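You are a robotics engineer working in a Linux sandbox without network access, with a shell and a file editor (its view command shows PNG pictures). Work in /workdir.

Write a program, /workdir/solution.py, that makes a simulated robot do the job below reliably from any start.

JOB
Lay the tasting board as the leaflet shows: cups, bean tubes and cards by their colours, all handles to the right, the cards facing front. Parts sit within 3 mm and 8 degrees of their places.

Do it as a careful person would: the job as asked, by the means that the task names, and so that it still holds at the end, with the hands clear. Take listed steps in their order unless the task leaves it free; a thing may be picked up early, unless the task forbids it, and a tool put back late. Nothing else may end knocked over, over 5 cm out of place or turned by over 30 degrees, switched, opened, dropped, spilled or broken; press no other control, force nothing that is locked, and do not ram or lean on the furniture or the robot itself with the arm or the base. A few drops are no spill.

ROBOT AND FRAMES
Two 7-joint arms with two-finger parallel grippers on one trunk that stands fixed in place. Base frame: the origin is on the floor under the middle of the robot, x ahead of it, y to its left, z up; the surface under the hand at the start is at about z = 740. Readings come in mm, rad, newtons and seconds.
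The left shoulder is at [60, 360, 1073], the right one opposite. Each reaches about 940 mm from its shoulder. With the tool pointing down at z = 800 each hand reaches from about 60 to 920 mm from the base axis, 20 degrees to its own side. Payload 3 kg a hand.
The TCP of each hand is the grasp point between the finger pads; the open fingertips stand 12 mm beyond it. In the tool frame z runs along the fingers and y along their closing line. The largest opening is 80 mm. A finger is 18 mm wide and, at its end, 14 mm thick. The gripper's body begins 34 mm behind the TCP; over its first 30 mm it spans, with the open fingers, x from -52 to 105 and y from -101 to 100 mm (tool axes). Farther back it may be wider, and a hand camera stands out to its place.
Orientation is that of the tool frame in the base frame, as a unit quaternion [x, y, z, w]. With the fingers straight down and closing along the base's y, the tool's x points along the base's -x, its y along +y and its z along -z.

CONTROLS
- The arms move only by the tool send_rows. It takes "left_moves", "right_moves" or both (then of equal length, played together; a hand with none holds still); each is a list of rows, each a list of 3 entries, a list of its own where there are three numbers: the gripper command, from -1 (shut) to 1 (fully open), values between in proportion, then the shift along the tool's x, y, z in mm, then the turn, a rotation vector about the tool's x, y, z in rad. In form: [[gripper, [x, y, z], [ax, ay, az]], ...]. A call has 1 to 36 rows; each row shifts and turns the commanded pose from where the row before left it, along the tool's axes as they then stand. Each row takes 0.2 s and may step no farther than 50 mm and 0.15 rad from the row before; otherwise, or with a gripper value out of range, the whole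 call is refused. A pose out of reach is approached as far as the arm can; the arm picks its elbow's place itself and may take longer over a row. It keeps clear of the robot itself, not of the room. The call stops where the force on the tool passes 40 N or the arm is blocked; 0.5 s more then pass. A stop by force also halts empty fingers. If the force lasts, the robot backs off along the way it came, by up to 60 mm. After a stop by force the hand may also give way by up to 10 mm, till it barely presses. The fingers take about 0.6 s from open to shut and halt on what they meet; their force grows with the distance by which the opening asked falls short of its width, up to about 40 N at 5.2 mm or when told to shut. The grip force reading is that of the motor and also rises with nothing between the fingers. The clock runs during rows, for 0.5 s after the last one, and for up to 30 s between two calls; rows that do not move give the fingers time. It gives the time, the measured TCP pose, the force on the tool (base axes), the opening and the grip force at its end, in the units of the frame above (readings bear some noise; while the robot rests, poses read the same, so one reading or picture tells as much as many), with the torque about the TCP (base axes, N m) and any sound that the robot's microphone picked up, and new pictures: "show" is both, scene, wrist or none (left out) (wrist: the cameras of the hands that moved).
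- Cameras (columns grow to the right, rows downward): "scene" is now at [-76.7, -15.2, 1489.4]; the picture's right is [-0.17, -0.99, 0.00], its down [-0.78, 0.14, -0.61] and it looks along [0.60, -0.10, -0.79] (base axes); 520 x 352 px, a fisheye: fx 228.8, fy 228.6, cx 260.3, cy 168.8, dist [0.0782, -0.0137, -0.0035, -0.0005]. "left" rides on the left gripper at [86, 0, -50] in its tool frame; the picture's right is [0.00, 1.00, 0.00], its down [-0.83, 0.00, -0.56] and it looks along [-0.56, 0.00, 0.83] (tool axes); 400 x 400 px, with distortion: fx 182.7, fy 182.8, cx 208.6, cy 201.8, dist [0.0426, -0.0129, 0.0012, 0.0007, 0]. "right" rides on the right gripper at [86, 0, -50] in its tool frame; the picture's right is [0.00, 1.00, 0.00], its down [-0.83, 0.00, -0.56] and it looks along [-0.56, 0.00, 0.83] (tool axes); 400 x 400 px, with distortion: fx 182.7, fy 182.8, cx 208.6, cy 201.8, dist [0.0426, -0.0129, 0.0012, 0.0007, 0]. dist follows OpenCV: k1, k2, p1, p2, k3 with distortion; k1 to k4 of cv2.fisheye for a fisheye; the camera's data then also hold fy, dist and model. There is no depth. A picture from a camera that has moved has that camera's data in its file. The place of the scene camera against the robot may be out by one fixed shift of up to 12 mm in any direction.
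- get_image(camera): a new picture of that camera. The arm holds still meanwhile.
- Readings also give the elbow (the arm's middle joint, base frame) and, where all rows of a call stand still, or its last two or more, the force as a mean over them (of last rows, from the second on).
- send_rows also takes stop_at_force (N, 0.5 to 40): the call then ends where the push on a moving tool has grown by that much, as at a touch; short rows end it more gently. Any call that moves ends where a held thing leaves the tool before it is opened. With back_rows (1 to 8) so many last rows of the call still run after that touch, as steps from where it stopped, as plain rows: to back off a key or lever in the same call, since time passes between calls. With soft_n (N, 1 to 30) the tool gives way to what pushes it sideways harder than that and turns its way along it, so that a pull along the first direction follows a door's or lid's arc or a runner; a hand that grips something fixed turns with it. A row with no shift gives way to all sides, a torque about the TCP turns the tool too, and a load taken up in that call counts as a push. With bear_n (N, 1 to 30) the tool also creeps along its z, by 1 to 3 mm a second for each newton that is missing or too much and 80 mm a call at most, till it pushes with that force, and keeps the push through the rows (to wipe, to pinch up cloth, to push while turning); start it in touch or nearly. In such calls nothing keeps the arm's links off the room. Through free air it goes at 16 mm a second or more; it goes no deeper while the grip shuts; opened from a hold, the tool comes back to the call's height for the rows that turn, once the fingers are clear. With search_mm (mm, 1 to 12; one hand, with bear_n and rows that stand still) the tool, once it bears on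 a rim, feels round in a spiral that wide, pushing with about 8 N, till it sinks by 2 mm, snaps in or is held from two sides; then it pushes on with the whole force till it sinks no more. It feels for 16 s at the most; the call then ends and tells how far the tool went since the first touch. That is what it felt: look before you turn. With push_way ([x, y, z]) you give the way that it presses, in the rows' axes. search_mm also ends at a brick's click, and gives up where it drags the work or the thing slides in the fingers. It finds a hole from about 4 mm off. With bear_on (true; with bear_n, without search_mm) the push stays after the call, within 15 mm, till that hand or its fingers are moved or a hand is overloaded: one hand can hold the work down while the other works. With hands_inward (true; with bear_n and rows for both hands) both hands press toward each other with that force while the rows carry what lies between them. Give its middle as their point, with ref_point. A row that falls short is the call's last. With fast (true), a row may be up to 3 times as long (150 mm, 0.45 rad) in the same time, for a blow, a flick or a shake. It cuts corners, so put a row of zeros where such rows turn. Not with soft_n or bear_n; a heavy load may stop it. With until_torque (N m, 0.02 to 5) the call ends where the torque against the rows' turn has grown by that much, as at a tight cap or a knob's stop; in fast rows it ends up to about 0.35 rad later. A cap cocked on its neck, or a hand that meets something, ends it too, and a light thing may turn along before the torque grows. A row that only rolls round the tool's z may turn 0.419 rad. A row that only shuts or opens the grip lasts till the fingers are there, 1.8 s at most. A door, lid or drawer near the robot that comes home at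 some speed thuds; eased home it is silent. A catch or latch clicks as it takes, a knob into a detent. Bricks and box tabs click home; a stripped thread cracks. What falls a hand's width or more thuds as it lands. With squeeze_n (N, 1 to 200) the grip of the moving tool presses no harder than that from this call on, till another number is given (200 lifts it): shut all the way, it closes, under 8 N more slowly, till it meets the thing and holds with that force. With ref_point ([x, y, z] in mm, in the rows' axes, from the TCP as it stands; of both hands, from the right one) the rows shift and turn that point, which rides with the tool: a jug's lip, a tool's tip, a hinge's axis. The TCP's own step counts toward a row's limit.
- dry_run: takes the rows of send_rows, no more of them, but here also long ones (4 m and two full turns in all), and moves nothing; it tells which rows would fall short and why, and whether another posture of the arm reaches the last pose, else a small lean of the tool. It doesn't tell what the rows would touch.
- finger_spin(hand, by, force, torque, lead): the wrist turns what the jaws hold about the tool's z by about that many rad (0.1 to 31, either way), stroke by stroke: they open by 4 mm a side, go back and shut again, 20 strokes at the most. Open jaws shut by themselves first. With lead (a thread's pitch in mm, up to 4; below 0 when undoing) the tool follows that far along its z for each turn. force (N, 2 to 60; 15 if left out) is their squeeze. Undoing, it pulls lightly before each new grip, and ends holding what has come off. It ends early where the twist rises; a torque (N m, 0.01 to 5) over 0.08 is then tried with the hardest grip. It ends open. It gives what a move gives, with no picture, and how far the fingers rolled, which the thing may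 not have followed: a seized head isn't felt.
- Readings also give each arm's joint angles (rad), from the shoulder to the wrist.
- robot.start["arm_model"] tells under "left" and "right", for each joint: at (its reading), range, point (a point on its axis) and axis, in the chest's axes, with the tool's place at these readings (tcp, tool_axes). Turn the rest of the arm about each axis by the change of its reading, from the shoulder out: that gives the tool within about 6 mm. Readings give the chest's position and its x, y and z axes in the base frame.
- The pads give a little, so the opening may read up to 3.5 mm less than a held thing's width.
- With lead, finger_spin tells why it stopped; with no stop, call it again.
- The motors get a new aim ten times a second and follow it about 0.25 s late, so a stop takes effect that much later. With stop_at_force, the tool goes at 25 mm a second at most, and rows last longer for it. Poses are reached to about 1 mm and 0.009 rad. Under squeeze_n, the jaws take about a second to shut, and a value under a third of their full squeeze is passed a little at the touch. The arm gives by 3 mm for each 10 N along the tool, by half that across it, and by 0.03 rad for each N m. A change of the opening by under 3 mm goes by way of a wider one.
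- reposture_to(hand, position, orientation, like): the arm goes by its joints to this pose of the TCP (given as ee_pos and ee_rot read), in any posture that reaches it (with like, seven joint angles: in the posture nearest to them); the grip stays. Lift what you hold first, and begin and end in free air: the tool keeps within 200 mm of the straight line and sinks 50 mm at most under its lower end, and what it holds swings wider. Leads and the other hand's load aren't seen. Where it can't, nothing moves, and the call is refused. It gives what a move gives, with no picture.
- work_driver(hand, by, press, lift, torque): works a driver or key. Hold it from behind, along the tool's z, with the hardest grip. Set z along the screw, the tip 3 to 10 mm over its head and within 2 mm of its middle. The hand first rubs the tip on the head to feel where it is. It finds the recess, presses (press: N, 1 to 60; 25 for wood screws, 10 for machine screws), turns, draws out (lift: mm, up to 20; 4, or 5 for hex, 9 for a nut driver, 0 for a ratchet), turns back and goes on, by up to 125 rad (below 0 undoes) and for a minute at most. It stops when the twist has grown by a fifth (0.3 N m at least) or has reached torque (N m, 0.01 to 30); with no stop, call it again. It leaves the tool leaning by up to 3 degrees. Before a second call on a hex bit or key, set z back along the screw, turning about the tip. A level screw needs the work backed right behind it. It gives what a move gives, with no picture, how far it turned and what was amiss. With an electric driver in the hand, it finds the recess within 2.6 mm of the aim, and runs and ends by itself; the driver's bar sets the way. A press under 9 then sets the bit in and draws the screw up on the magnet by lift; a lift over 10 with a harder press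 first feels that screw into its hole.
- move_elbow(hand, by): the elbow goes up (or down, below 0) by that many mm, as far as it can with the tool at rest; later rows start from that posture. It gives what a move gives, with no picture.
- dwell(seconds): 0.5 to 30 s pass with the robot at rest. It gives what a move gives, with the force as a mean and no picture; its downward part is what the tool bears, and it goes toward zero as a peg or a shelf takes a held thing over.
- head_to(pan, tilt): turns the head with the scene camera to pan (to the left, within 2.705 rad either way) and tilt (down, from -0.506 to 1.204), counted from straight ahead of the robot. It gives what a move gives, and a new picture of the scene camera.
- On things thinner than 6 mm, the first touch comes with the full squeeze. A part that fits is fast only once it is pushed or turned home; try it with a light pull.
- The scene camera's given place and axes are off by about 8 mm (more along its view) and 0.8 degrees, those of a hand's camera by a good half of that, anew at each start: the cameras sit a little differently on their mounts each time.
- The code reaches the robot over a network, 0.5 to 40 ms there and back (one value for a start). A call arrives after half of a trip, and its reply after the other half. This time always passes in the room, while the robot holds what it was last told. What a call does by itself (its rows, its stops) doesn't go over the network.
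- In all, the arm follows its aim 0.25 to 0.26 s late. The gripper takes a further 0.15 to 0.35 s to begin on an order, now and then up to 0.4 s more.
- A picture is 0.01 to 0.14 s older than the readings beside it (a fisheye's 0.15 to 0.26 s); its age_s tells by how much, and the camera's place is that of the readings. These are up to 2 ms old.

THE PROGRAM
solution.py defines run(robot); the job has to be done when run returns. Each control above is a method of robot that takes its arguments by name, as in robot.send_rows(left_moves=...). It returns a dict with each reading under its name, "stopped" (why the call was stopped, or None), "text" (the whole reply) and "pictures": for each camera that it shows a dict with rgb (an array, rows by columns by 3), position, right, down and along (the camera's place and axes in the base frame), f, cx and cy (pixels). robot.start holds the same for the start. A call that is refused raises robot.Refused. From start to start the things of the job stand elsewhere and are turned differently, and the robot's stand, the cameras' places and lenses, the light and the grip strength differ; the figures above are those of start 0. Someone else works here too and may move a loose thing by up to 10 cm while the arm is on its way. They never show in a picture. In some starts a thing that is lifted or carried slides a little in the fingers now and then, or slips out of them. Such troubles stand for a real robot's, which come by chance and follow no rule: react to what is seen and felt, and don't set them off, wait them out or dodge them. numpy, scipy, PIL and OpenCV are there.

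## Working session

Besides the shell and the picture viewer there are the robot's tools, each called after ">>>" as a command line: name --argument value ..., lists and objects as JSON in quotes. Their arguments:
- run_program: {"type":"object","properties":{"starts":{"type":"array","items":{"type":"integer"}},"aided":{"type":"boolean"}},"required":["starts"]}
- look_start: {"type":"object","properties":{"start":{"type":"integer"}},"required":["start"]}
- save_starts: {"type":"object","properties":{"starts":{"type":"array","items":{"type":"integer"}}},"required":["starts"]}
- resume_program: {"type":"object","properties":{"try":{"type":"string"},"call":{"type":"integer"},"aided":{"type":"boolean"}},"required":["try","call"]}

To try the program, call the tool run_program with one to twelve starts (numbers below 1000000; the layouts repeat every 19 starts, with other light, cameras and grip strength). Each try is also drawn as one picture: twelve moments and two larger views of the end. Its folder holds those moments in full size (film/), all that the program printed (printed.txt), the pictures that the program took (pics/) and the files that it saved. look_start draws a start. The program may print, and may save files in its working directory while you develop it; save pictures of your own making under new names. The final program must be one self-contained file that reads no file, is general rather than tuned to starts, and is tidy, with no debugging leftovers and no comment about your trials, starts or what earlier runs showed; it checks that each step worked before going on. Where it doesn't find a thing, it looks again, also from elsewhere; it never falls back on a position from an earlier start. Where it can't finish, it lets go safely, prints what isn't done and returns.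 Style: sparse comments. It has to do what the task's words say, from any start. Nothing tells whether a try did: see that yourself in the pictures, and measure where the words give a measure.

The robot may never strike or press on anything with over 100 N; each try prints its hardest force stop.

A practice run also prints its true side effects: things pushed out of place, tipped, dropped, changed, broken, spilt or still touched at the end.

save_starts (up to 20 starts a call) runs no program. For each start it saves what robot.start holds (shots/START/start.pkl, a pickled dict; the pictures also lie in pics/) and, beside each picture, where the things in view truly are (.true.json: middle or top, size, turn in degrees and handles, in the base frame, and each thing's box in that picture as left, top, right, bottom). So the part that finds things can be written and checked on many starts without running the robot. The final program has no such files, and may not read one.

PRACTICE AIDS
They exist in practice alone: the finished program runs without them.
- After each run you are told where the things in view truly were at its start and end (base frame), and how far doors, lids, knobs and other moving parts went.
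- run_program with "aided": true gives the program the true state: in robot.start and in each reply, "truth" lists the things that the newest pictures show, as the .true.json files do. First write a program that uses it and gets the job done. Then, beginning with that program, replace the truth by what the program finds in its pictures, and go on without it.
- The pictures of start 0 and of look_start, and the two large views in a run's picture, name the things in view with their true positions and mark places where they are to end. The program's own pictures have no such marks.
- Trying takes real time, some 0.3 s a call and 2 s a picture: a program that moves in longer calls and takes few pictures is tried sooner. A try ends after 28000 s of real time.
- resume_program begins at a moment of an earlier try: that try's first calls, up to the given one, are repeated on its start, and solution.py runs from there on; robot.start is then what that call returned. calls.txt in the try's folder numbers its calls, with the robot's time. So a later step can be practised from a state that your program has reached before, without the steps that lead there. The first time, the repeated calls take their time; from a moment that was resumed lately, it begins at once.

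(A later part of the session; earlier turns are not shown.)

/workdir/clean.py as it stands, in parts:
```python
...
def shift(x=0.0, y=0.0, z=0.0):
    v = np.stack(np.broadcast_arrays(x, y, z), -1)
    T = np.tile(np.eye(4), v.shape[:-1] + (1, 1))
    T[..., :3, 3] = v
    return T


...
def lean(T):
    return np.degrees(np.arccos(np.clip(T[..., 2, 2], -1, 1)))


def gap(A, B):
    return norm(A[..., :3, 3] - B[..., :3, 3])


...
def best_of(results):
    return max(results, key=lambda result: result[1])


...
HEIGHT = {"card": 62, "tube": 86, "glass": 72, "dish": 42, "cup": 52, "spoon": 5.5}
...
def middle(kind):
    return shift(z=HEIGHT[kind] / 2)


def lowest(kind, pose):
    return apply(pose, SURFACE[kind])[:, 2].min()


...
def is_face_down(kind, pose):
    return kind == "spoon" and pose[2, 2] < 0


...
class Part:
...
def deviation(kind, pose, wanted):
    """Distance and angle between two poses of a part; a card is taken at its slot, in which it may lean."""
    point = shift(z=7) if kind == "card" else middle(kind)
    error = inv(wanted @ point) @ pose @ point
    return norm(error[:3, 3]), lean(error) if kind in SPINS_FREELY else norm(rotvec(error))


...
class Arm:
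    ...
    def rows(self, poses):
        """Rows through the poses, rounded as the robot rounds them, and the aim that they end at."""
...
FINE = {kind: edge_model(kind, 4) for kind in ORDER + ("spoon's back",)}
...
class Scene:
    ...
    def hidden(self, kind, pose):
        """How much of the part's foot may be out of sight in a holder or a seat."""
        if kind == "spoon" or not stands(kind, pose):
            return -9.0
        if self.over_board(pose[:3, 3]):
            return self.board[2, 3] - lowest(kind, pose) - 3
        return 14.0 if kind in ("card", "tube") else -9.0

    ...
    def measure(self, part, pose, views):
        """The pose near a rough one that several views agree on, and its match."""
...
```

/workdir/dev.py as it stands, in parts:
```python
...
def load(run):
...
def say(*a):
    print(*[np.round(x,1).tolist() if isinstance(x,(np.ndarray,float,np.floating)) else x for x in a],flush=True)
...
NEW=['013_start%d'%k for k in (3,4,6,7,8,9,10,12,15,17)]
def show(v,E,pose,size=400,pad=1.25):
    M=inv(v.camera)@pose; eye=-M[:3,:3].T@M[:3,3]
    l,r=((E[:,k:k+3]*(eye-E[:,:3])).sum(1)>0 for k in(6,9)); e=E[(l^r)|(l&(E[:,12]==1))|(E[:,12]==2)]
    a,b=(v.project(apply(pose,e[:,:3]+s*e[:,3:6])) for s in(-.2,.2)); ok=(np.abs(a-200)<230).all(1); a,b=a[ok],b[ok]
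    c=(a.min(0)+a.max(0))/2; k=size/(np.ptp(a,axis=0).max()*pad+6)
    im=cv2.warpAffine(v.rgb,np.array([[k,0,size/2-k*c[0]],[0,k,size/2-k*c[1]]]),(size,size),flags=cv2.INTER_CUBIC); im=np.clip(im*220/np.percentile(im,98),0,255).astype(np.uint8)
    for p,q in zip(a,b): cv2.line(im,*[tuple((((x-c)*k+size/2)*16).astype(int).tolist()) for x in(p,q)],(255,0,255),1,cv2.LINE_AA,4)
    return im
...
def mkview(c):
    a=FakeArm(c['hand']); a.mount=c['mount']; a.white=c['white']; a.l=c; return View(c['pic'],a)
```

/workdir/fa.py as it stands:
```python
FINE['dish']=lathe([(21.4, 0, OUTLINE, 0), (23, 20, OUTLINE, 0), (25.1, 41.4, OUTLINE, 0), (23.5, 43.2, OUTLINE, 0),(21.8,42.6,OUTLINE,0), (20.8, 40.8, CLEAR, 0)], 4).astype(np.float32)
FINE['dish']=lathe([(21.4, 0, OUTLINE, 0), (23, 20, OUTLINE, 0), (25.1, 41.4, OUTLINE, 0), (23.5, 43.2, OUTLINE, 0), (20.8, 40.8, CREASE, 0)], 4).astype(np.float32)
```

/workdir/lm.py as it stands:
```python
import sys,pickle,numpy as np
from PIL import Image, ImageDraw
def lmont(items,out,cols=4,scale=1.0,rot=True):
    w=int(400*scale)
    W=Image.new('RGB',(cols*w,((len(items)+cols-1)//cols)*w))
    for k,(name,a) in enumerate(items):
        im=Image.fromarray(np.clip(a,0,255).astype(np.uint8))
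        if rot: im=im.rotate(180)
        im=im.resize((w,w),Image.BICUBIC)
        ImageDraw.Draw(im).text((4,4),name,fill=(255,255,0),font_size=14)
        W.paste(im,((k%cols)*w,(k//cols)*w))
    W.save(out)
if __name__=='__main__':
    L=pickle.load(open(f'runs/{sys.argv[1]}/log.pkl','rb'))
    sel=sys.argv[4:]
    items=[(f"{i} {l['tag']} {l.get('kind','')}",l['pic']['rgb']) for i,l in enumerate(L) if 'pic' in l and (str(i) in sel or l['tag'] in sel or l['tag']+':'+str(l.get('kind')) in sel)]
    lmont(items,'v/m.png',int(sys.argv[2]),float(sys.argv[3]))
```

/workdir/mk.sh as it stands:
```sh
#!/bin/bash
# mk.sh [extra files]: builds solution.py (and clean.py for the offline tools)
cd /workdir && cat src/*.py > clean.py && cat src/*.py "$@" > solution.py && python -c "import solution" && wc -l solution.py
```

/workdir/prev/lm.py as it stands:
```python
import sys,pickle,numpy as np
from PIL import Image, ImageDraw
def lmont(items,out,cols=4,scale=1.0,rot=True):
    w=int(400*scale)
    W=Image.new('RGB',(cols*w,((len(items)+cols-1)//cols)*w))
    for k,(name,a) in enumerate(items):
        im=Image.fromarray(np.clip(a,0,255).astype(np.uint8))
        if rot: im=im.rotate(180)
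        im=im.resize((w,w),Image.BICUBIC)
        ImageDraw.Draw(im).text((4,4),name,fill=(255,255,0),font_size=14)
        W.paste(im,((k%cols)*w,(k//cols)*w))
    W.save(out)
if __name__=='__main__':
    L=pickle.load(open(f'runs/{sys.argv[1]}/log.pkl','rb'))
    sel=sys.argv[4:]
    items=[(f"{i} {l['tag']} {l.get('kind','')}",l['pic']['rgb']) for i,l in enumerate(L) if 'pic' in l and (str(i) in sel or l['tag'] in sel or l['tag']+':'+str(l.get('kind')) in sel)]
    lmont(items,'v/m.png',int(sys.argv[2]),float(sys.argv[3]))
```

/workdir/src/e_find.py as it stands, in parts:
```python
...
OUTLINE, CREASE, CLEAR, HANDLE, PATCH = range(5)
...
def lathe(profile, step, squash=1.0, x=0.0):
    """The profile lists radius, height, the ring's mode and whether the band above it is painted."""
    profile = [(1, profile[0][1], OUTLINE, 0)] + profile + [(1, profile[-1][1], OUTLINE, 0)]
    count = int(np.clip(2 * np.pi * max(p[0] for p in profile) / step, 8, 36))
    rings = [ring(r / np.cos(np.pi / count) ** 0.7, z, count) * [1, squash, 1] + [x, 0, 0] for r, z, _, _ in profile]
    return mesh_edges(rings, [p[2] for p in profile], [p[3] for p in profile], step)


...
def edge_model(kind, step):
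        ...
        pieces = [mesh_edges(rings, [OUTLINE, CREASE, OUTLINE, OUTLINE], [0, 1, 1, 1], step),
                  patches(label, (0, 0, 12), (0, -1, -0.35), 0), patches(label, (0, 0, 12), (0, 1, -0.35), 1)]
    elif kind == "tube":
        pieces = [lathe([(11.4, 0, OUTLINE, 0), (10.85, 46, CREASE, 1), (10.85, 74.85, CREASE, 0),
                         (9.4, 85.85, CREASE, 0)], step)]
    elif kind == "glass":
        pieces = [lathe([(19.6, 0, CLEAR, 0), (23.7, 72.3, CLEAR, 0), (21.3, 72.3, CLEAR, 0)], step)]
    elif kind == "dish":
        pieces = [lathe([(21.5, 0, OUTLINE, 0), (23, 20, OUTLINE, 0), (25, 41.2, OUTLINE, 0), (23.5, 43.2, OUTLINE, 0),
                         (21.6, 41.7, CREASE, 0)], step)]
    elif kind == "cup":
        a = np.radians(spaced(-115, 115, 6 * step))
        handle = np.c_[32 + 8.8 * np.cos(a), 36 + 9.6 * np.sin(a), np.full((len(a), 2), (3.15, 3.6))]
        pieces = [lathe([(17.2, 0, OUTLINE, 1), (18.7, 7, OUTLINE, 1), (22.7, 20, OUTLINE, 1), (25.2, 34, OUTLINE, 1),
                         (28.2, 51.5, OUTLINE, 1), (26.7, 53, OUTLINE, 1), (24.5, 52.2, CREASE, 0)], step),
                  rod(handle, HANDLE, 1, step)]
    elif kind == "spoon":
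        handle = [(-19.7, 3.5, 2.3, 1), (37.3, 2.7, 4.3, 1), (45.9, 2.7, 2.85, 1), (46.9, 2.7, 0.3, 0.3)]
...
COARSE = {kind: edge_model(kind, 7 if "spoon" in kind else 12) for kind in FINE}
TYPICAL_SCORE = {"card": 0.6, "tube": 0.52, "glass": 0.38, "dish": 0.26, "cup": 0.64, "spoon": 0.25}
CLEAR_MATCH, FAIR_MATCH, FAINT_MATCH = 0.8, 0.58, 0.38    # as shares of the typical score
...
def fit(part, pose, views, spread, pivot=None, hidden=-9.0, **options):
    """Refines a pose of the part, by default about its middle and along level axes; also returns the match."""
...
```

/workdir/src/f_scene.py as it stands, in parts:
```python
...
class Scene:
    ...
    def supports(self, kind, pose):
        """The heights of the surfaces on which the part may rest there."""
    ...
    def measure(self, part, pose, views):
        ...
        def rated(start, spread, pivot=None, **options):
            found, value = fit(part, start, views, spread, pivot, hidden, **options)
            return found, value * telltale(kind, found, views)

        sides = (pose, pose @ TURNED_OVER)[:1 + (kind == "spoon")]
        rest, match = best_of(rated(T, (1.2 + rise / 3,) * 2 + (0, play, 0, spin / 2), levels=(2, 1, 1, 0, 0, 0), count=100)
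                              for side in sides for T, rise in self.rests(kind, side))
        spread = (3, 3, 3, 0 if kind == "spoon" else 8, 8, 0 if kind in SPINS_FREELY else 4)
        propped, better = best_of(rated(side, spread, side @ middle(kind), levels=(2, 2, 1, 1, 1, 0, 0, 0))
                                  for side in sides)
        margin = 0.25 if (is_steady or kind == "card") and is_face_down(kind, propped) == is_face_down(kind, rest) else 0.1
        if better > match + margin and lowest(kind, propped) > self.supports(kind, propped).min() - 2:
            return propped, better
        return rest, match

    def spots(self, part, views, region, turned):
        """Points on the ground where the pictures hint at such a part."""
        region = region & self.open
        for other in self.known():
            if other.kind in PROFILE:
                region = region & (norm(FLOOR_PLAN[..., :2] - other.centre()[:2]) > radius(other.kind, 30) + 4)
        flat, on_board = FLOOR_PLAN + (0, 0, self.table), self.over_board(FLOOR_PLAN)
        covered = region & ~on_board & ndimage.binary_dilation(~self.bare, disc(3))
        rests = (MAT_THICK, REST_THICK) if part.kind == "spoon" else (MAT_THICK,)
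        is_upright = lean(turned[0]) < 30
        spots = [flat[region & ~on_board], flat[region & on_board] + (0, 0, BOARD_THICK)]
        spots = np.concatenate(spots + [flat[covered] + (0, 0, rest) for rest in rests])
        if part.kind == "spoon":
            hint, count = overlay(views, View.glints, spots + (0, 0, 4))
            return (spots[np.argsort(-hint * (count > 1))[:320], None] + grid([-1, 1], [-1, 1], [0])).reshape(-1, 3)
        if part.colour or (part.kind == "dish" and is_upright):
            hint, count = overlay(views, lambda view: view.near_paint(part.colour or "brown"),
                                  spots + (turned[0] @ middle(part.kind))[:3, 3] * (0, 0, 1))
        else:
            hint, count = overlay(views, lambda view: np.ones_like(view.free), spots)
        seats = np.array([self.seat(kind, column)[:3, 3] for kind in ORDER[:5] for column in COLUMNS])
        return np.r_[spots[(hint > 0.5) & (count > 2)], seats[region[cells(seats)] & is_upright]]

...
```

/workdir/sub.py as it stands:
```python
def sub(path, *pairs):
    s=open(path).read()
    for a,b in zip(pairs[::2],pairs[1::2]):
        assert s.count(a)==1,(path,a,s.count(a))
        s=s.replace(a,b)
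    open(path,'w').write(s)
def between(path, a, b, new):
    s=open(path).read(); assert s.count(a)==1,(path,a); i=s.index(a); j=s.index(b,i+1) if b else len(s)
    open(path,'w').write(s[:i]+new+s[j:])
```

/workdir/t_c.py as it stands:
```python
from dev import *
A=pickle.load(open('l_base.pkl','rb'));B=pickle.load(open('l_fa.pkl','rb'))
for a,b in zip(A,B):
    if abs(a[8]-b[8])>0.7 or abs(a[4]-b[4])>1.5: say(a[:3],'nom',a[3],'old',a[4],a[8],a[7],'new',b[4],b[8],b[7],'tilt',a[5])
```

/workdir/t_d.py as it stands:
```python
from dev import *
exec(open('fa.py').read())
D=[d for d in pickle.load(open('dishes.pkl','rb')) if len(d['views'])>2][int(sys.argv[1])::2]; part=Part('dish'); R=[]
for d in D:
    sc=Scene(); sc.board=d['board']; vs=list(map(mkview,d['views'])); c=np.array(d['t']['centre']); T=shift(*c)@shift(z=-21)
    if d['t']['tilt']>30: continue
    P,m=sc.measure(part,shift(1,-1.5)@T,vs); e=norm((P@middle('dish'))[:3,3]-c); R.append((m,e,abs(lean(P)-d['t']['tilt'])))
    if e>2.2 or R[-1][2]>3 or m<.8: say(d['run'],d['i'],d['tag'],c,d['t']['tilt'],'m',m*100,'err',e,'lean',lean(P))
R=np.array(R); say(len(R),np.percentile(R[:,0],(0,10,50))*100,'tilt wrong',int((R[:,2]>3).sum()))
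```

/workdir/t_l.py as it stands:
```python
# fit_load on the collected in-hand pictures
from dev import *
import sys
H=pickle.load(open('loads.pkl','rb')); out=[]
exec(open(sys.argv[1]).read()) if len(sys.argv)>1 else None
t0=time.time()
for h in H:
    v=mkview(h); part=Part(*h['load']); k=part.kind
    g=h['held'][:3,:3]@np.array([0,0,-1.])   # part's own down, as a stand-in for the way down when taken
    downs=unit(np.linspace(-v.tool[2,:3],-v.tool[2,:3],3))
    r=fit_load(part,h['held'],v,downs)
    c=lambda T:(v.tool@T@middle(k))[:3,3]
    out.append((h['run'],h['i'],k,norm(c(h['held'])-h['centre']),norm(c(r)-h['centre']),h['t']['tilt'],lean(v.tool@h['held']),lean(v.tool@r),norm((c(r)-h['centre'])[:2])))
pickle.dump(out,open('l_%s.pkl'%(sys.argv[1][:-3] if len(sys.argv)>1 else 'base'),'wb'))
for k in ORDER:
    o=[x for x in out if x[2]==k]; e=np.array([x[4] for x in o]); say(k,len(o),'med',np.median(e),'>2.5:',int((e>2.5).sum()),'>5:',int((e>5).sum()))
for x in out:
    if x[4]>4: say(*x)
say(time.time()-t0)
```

```bash
cd /workdir && export OMP_NUM_THREADS=1 && cat > t_b.py <<'E'
from dev import *
exec(open('fa.py').read())
D=[d for d in pickle.load(open('dishes.pkl','rb')) if len(d['views'])>2 and d['t']['tilt']<1][int(sys.argv[1])::4]; part=Part('dish'); R=[]
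for d in D:
    sc=Scene(); sc.board=d['board']; vs=list(map(mkview,d['views'])); c=np.array(d['t']['centre']); T=shift(*c)@shift(z=-21); h=sc.hidden('dish',T)
    A,a=fit(part,T,vs,(1.5,1.5,0,0,0,0),hidden=h); B,b=fit(part,T,vs,(1.5,1.5,2,0,0,0),hidden=h); C,cc=fit(part,T,vs,(3,3,3,8,8,0),T@middle('dish'),hidden=h)
    say(d['run'],d['tag'][:8],int(c[2]),'flat',a*100,A[:2,3]-c[:2],'free z',b*100,B[:3,3]-T[:3,3],'free',cc*100,(C@middle('dish'))[:3,3]-c,C[:2,2]*57)
E
python t_b.py 0 > o.txt & python t_b.py 1 | head -14; wait; head -14 o.txt
```

```text
026_start25 look_ove 775 flat 130.4 [1.3, 1.3] free z 188.2 [1.4, 0.1, 1.8] free 191.2 [1.5, 0.4, 1.7] [-0.5, -0.6]
026_start25 look_ove 775 flat 123.3 [1.2, 1.5] free z 186.4 [1.1, 0.0, 2.2] free 191.9 [1.1, 0.5, 2.0] [0.1, -1.1]
026_start25 inspect 775 flat 124.9 [0.6, -0.4] free z 184.3 [0.8, 0.4, 2.3] free 189.1 [0.4, 0.1, 2.2] [1.1, 1.0]
026_start30 look_rou 775 flat 142.9 [-0.9, 0.7] free z 193.2 [-1.1, -0.5, 2.2] free 202.3 [-1.2, 0.1, 1.9] [0.3, -1.6]
028_start30 look_rou 761 flat 100.7 [-0.4, -0.4] free z 102.0 [-0.5, -0.6, 0.4] free 116.4 [-1.7, -2.0, 0.9] [2.9, 2.6]
032_start34 look_rou 761 flat 92.2 [-0.6, 1.0] free z 92.9 [-0.8, 1.0, -0.6] free 112.6 [-2.3, 1.2, -1.1] [3.9, -1.3]
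032_start38 look_rou 761 flat 112.7 [0.3, -0.4] free z 113.6 [0.6, -0.3, -0.3] free 123.1 [-1.1, -0.8, -0.3] [4.3, 1.4]
032_start43 look_ove 769 flat 129.1 [-1.0, 0.1] free z 129.0 [-1.1, 0.1, 0.1] free 145.5 [-2.0, 0.8, -0.1] [2.5, -2.1]
032_start44 inspect 775 flat 155.6 [-0.6, -0.7] free z 189.2 [-0.6, -0.1, 1.5] free 190.8 [-0.7, -0.3, 1.5] [0.7, 0.9]
035_start54 look_rou 775 flat 142.0 [0.4, -0.2] free z 162.5 [0.1, 0.2, 1.8] free 172.0 [0.6, -0.4, 1.7] [-1.2, 1.5]
036_start69 inspect 775 flat 159.3 [-0.9, -1.1] free z 180.5 [-0.7, -0.6, 1.0] free 182.6 [-0.8, -0.9, 1.1] [0.5, 0.9]
036_start72 look_ove 761 flat 67.7 [0.4, 0.9] free z 79.3 [0.2, 0.2, -1.2] free 81.3 [0.3, 0.5, -1.2] [-0.0, -0.7]
036_start74 look_rou 775 flat 146.9 [-0.2, 0.1] free z 155.4 [-1.0, 0.1, 1.0] free 166.9 [-0.7, -0.4, 1.3] [-1.3, 1.7]
036_start84 look_ove 769 flat 125.6 [0.2, -0.1] free z 135.9 [0.3, 0.0, 0.9] free 145.8 [-0.3, 0.9, 0.3] [1.8, -2.9]
026_start25 look_rou 761 flat 135.7 [2.6, 0.1] free z 135.7 [1.9, -0.1, 0.9] free 146.9 [2.2, 0.1, -0.3] [1.6, -0.1]
026_start25 inspect 775 flat 129.4 [0.9, -0.2] free z 183.2 [0.8, 0.4, 2.0] free 185.8 [0.6, 0.1, 1.9] [1.0, 1.1]
026_start25 look_ove 775 flat 126.5 [1.1, 1.3] free z 182.8 [1.2, 0.2, 1.9] free 189.7 [1.1, 0.8, 1.6] [0.3, -1.3]
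026_start30 look_rou 761 flat 99.5 [-0.4, -0.3] free z 100.0 [-0.6, -0.2, -0.2] free 129.0 [1.3, -1.4, 0.5] [-2.9, 2.0]
026_start32 look_rou 761 flat 102.7 [0.8, -0.1] free z 106.6 [1.2, -0.4, 0.9] free 141.8 [2.1, -1.8, 1.2] [-1.9, 2.6]
032_start34 look_ove 761 flat 68.9 [-0.8, 0.7] free z 81.9 [-0.7, 0.3, -1.3] free 83.5 [-0.6, 0.1, -1.4] [-0.3, 0.7]
032_start38 look_ove 761 flat 33.3 [0.6, 0.0] free z 76.7 [-0.7, -0.3, 3.1] free 90.1 [-2.9, -1.8, 1.6] [5.8, 3.2]
032_start41 look_ove 775 flat 139.5 [-0.0, 0.1] free z 184.9 [0.0, -0.7, 1.4] free 191.3 [0.2, -0.5, 1.5] [-0.2, -1.1]
032_start44 look_rou 761 flat 126.9 [0.3, 0.2] free z 129.9 [1.2, 0.1, -1.1] free 141.0 [0.4, 0.3, -1.1] [2.3, -0.8]
035_start54 look_ove 769 flat 128.4 [-0.2, 0.3] free z 128.8 [-0.2, 0.4, 0.1] free 137.7 [-0.9, 1.1, -0.3] [2.3, -2.5]
036_start69 look_ove 761 flat 91.2 [-0.9, -0.6] free z 107.5 [-1.5, 0.0, 1.5] free 108.1 [-1.8, 0.1, 1.5] [1.0, -0.4]
036_start70 look_rou 761 flat 90.1 [-0.2, 1.7] free z 93.1 [0.1, 1.8, -1.1] free 104.6 [1.6, 1.6, -1.5] [-4.8, 0.7]
036_start74 inspect 775 flat 137.5 [-0.6, -0.4] free z 143.7 [-0.7, -0.2, 0.6] free 147.1 [-1.7, 0.5, -0.3] [2.6, -1.9]
036_start79 look_rou 775 flat 165.3 [-0.4, 1.9] free z 187.0 [0.3, 1.5, 1.5] free 207.4 [-0.7, 1.8, 0.7] [2.7, -0.4]Traceback (most recent call last):
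  File "/workdir/t_b.py", line 7, in <module>
    say(d['run'],d['tag'][:8],int(c[2]),'flat',a*100,A[:2,3]-c[:2],'free z',b*100,B[:3,3]-T[:3,3],'free',cc*100,(C@middle('dish'))[:3,3]-c,C[:2,2]*57)
    ~~~^^^^^^^^^^^^^^^^^^^^^^^^^^^^^^^^^^^^^^^^^^^^^^^^^^^^^^^^^^^^^^^^^^^^^^^^^^^^^^^^^^^^^^^^^^^^^^^^^^^^^^^^^^^^^^^^^^^^^^^^^^^^^^^^^^^^^^^^^^^^^^^
  File "/workdir/dev.py", line 38, in say
    print(*[np.round(x,1).tolist() if isinstance(x,(np.ndarray,float,np.floating)) else x for x in a],flush=True)
    ~~~~~^^^^^^^^^^^^^^^^^^^^^^^^^^^^^^^^^^^^^^^^^^^^^^^^^^^^^^^^^^^^^^^^^^^^^^^^^^^^^^^^^^^^^^^^^^^^^^^^^^^^^^^^
BrokenPipeError: [Errno 32] Broken pipe
Exception ignored on flushing sys.stdout:
BrokenPipeError: [Errno 32] Broken pipe
```

```bash
cd /workdir && export OMP_NUM_THREADS=1 && cat > e1.py <<'E'
from sub import *
sub('src/e_find.py','''(25, 41.2, OUTLINE, 0), (23.5, 43.2, OUTLINE, 0),
                         (21.6, 41.7, CREASE, 0)]''','''(25.4, 41.4, OUTLINE, 0), (23.8, 43.4, OUTLINE, 0),
                         (21, 41.2, CREASE, 0)]''','"dish": 0.26','"dish": 0.28')
between('src/f_scene.py','        propped, better = best_of(rated(side','    def spots','''        is_vessel = is_steady and kind in ("glass", "dish", "cup")
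        pivot = shift(z=HEIGHT[kind]) if is_vessel else middle(kind)
        propped, better = best_of(rated(side, spread, side @ pivot, levels=(2, 2, 1, 1, 1, 0, 0, 0)) for side in sides)
        if is_vessel and all(np.less(deviation(kind, propped, rest), (4.5, 8))):
            return rest, match
        margin = 0.25 if (is_steady or kind == "card") and is_face_down(kind, propped) == is_face_down(kind, rest) else 0.1
        if better > match + margin and lowest(kind, propped) > self.supports(kind, propped).min() - 2:
            return propped, better
        return rest, match

''')
E
python e1.py; ./mk.sh; echo > fa.py; python t_d.py 0 > o.txt & python t_d.py 1; wait; cat o.txt
```

```text
1951 solution.py
026_start33 13 look_over_table [803.0, 371.0, 765.0] 14 m 110.1 err 2.6 lean 17.5
035_start56 13 look_over_table [734.0, 392.0, 765.0] 13 m 131.2 err 2.4 lean 10.8
54 [86.4, 105.0, 152.4] tilt wrong 1
026_start25 172 look_round [632.0, -203.0, 775.0] 0 m 229.4 err 2.2 lean 0.0
026_start25 259 look_round [632.0, -203.0, 775.0] 0 m 219.0 err 2.4 lean 0.0
032_start38 13 look_over_table [813.0, 343.0, 761.0] 0 m 99.5 err 4.5 lean 6.3
035_start56 55 look_round [734.0, 392.0, 765.0] 13 m 145.9 err 2.5 lean 10.6
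038_start72 40 look_round [420.0, 59.0, 761.0] 0 m 56.0 err 5.0 lean 0.0
042_start106 13 look_over_table [501.0, -56.0, 761.0] 0 m 75.7 err 0.7 lean 0.0
54 [56.0, 99.6, 166.8] tilt wrong 1
```

```bash
cd /workdir && export OMP_NUM_THREADS=1 && cat > t_b.py <<'E'
from dev import *
import clean
old=clean.fit; rows=[]
for d in pickle.load(open('dishes.pkl','rb')):
    if (d['run'],d['i']) not in (('038_start72',40),('032_start38',13),('042_start106',13)): continue
    sc=Scene(); sc.board=d['board']; vs=list(map(mkview,d['views'])); c=np.array(d['t']['centre']); T=shift(*c)@shift(z=-21); part=Part('dish')
    def f(*a,**k):
        r=old(*a,**k); say('  fit',r[1]*100,(r[0]@middle('dish'))[:3,3]-c,lean(r[0])); return r
    say(d['run'],'true',fit(part,T,vs,(.5,.5,0,0,0,0))[1]*100,sc.table); clean.fit=f; P,m=sc.measure(part,shift(1,-1.5)@T,vs); clean.fit=old
    rows.append(np.hstack([show(v,FINE['dish'],T,250,1.4) for v in (vs*2)[:6]]))
cv2.imwrite('v/m.png',np.vstack(rows)[...,::-1])
E
python t_b.py
```

```text
032_start38 true 29.7 740.2
  fit 70.1 [-1.0, -0.4, 3.1] 0.0
  fit 40.6 [0.7, 0.2, 0.2] 0.0
  fit 46.6 [-6.4, -1.1, 8.2] 0.0
  fit 80.8 [-3.0, -2.3, 2.4] 6.3
038_start72 true 51.7 739.3
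  fit 46.1 [-0.6, -4.8, -0.7] 0.0
  fit 46.3 [-0.6, -4.9, -0.7] 0.0
  fit 33.9 [1.7, -8.0, 7.3] 0.0
  fit 111.4 [0.2, -4.8, -0.6] 10.1
042_start106 true 59.3 740.1
  fit 76.8 [-0.2, 0.0, -1.8] 0.0
  fit 62.4 [-0.6, 0.2, 0.1] 0.0
  fit 26.2 [-1.2, -3.7, 8.1] 0.0
  fit 86.8 [0.7, 0.9, -1.8] 3.7
```

View /workdir/v/m.png

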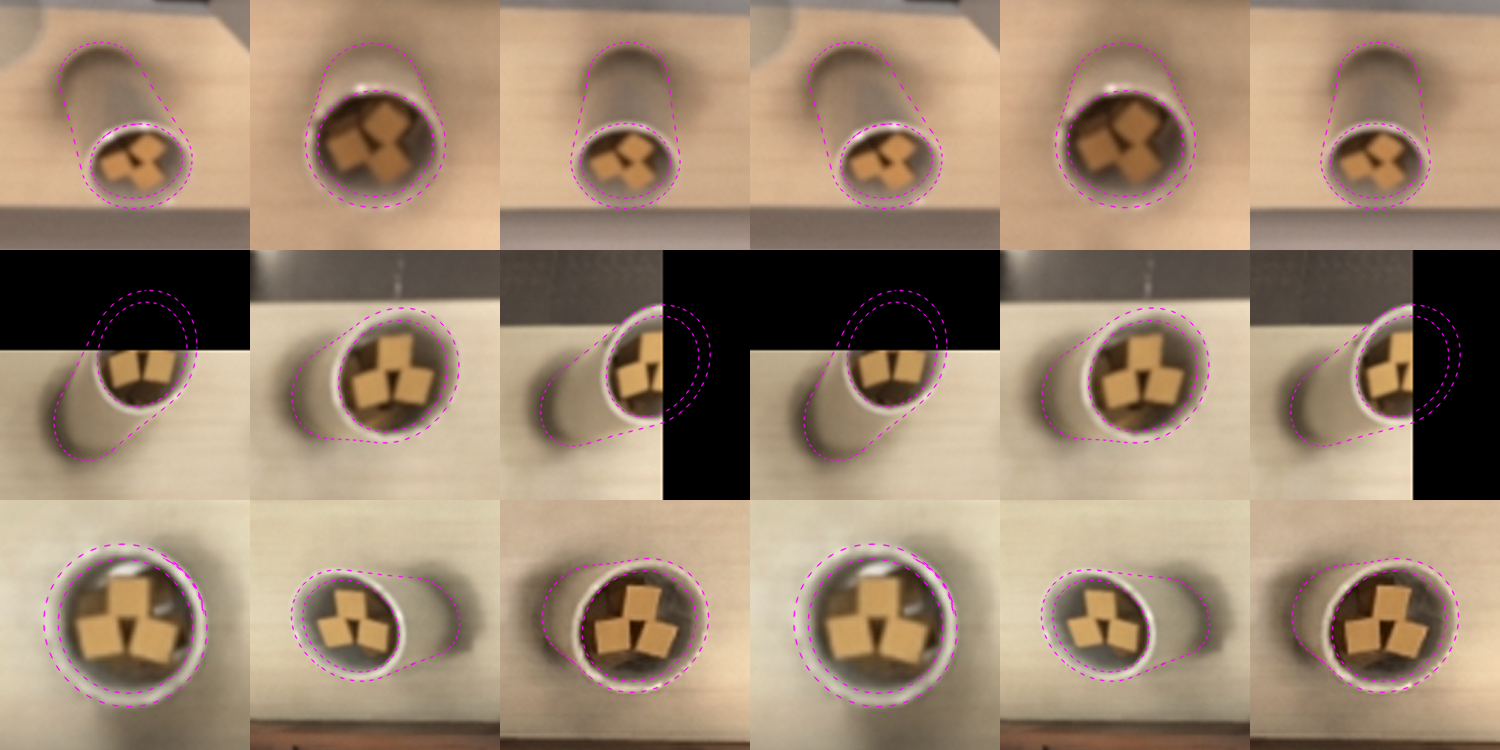

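```bash
cd /workdir && export OMP_NUM_THREADS=1 && cat > t_b.py <<'E'
from dev import *
OLD=lathe([(21.5, 0, OUTLINE, 0), (23, 20, OUTLINE, 0), (25, 41.2, OUTLINE, 0), (23.5, 43.2, OUTLINE, 0),(21.6, 41.7, CREASE, 0)], 4).astype(np.float32); NEW=FINE['dish']; R={}
for d in pickle.load(open('dishes.pkl','rb')):
    if len(d['views'])!=1 or d['t']['tilt']>1: continue
    sc=Scene(); sc.board=d['board']; v=mkview(d['views'][0]); c=np.array(d['t']['centre']); T=shift(*c)@shift(z=-21)
    for k,E,ty in (('old',OLD,.26),('new',NEW,.28)):
        FINE['dish']=E; TYPICAL_SCORE['dish']=ty
        P,m=fit(Part('dish'),T,[v],(3,3,0,0,0,0),hidden=sc.hidden('dish',T),prior=0.02)
        R.setdefault((d['tag'],'low' if v.tool[2,3]-c[2]<40 else 'hover',k),[]).append((m*100,gap(P,T)))
for k in sorted(R): r=np.array(R[k]); say(k,len(r),np.sort(r[:,0])[:5],np.median(r[:,0]),'err',np.percentile(r[:,1],(50,90,100)))
E
python t_l.py fa.py > o.txt & python t_b.py; wait; head -6 o.txt; python t_c.py
```

```text
('carry', 'hover', 'new') 23 [87.0, 91.8, 94.0, 94.2, 104.1] 130.1 err [0.8, 1.4, 1.7]
('carry', 'hover', 'old') 23 [70.7, 74.7, 79.6, 80.2, 83.0] 97.5 err [1.0, 1.7, 2.1]
('take', 'hover', 'new') 29 [53.6, 55.1, 56.6, 61.6, 62.7] 82.1 err [0.9, 1.7, 2.1]
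('take', 'hover', 'old') 29 [48.4, 51.4, 53.5, 56.6, 57.6] 79.3 err [0.8, 1.6, 2.0]
('take', 'low', 'new') 34 [54.5, 68.6, 84.8, 92.3, 96.4] 116.6 err [1.0, 1.7, 3.2]
('take', 'low', 'old') 34 [62.9, 75.1, 79.2, 84.5, 90.4] 131.9 err [1.1, 1.9, 4.3]
card 78 med 0.9 >2.5: 0 >5: 0
tube 19 med 0.9 >2.5: 3 >5: 2
glass 53 med 1.3 >2.5: 11 >5: 5
dish 33 med 1.3 >2.5: 4 >5: 0
cup 55 med 1.4 >2.5: 15 >5: 13
spoon 115 med 1.2 >2.5: 7 >5: 0
('026_start32', 84, 'dish') nom 2.5 old 6.3 1.5 6.9 new 1.8 1.8 0.6 tilt 5
('026_start32', 87, 'dish') nom 3.4 old 6.9 2.3 6.9 new 3.2 3.0 0.5 tilt 5
('031_start32', 97, 'dish') nom 3.9 old 4.7 2.9 11.1 new 2.6 2.1 7.6 tilt 7
('032_start34', 157, 'spoon') nom 3.1 old 3.1 3.1 5.7 new 1.8 1.6 6.5 tilt 6
('032_start44', 109, 'dish') nom 24.2 old 1.3 0.6 0.9 new 3.0 1.4 0.7 tilt 0
('036_start84', 264, 'dish') nom 3.6 old 3.6 3.3 0.2 new 1.7 1.4 17.5 tilt 7
('042_start105', 99, 'glass') nom 27.6 old 27.6 18.4 0.4 new 3.6 2.0 30.4 tilt 22
('042_start105', 100, 'glass') nom 27.9 old 27.9 19.9 0.4 new 1.0 0.8 24.3 tilt 24
('042_start105', 101, 'glass') nom 28.9 old 28.9 22.4 0.0 new 2.6 1.7 32.2 tilt 29
('042_start105', 102, 'glass') nom 29.5 old 29.5 24.0 0.0 new 2.1 1.6 32.4 tilt 31
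('042_start105', 103, 'glass') nom 30.5 old 30.5 26.3 0.0 new 1.2 1.2 32.9 tilt 37
('042_start105', 104, 'glass') nom 31.1 old 31.1 27.7 0.1 new 1.4 0.7 33.4 tilt 39
```

```bash
cd /workdir && ./mk.sh exp/hooks.py && cp -r src old/src_044 && rm -rf runs/*/pics
```

```text
2027 solution.py
```

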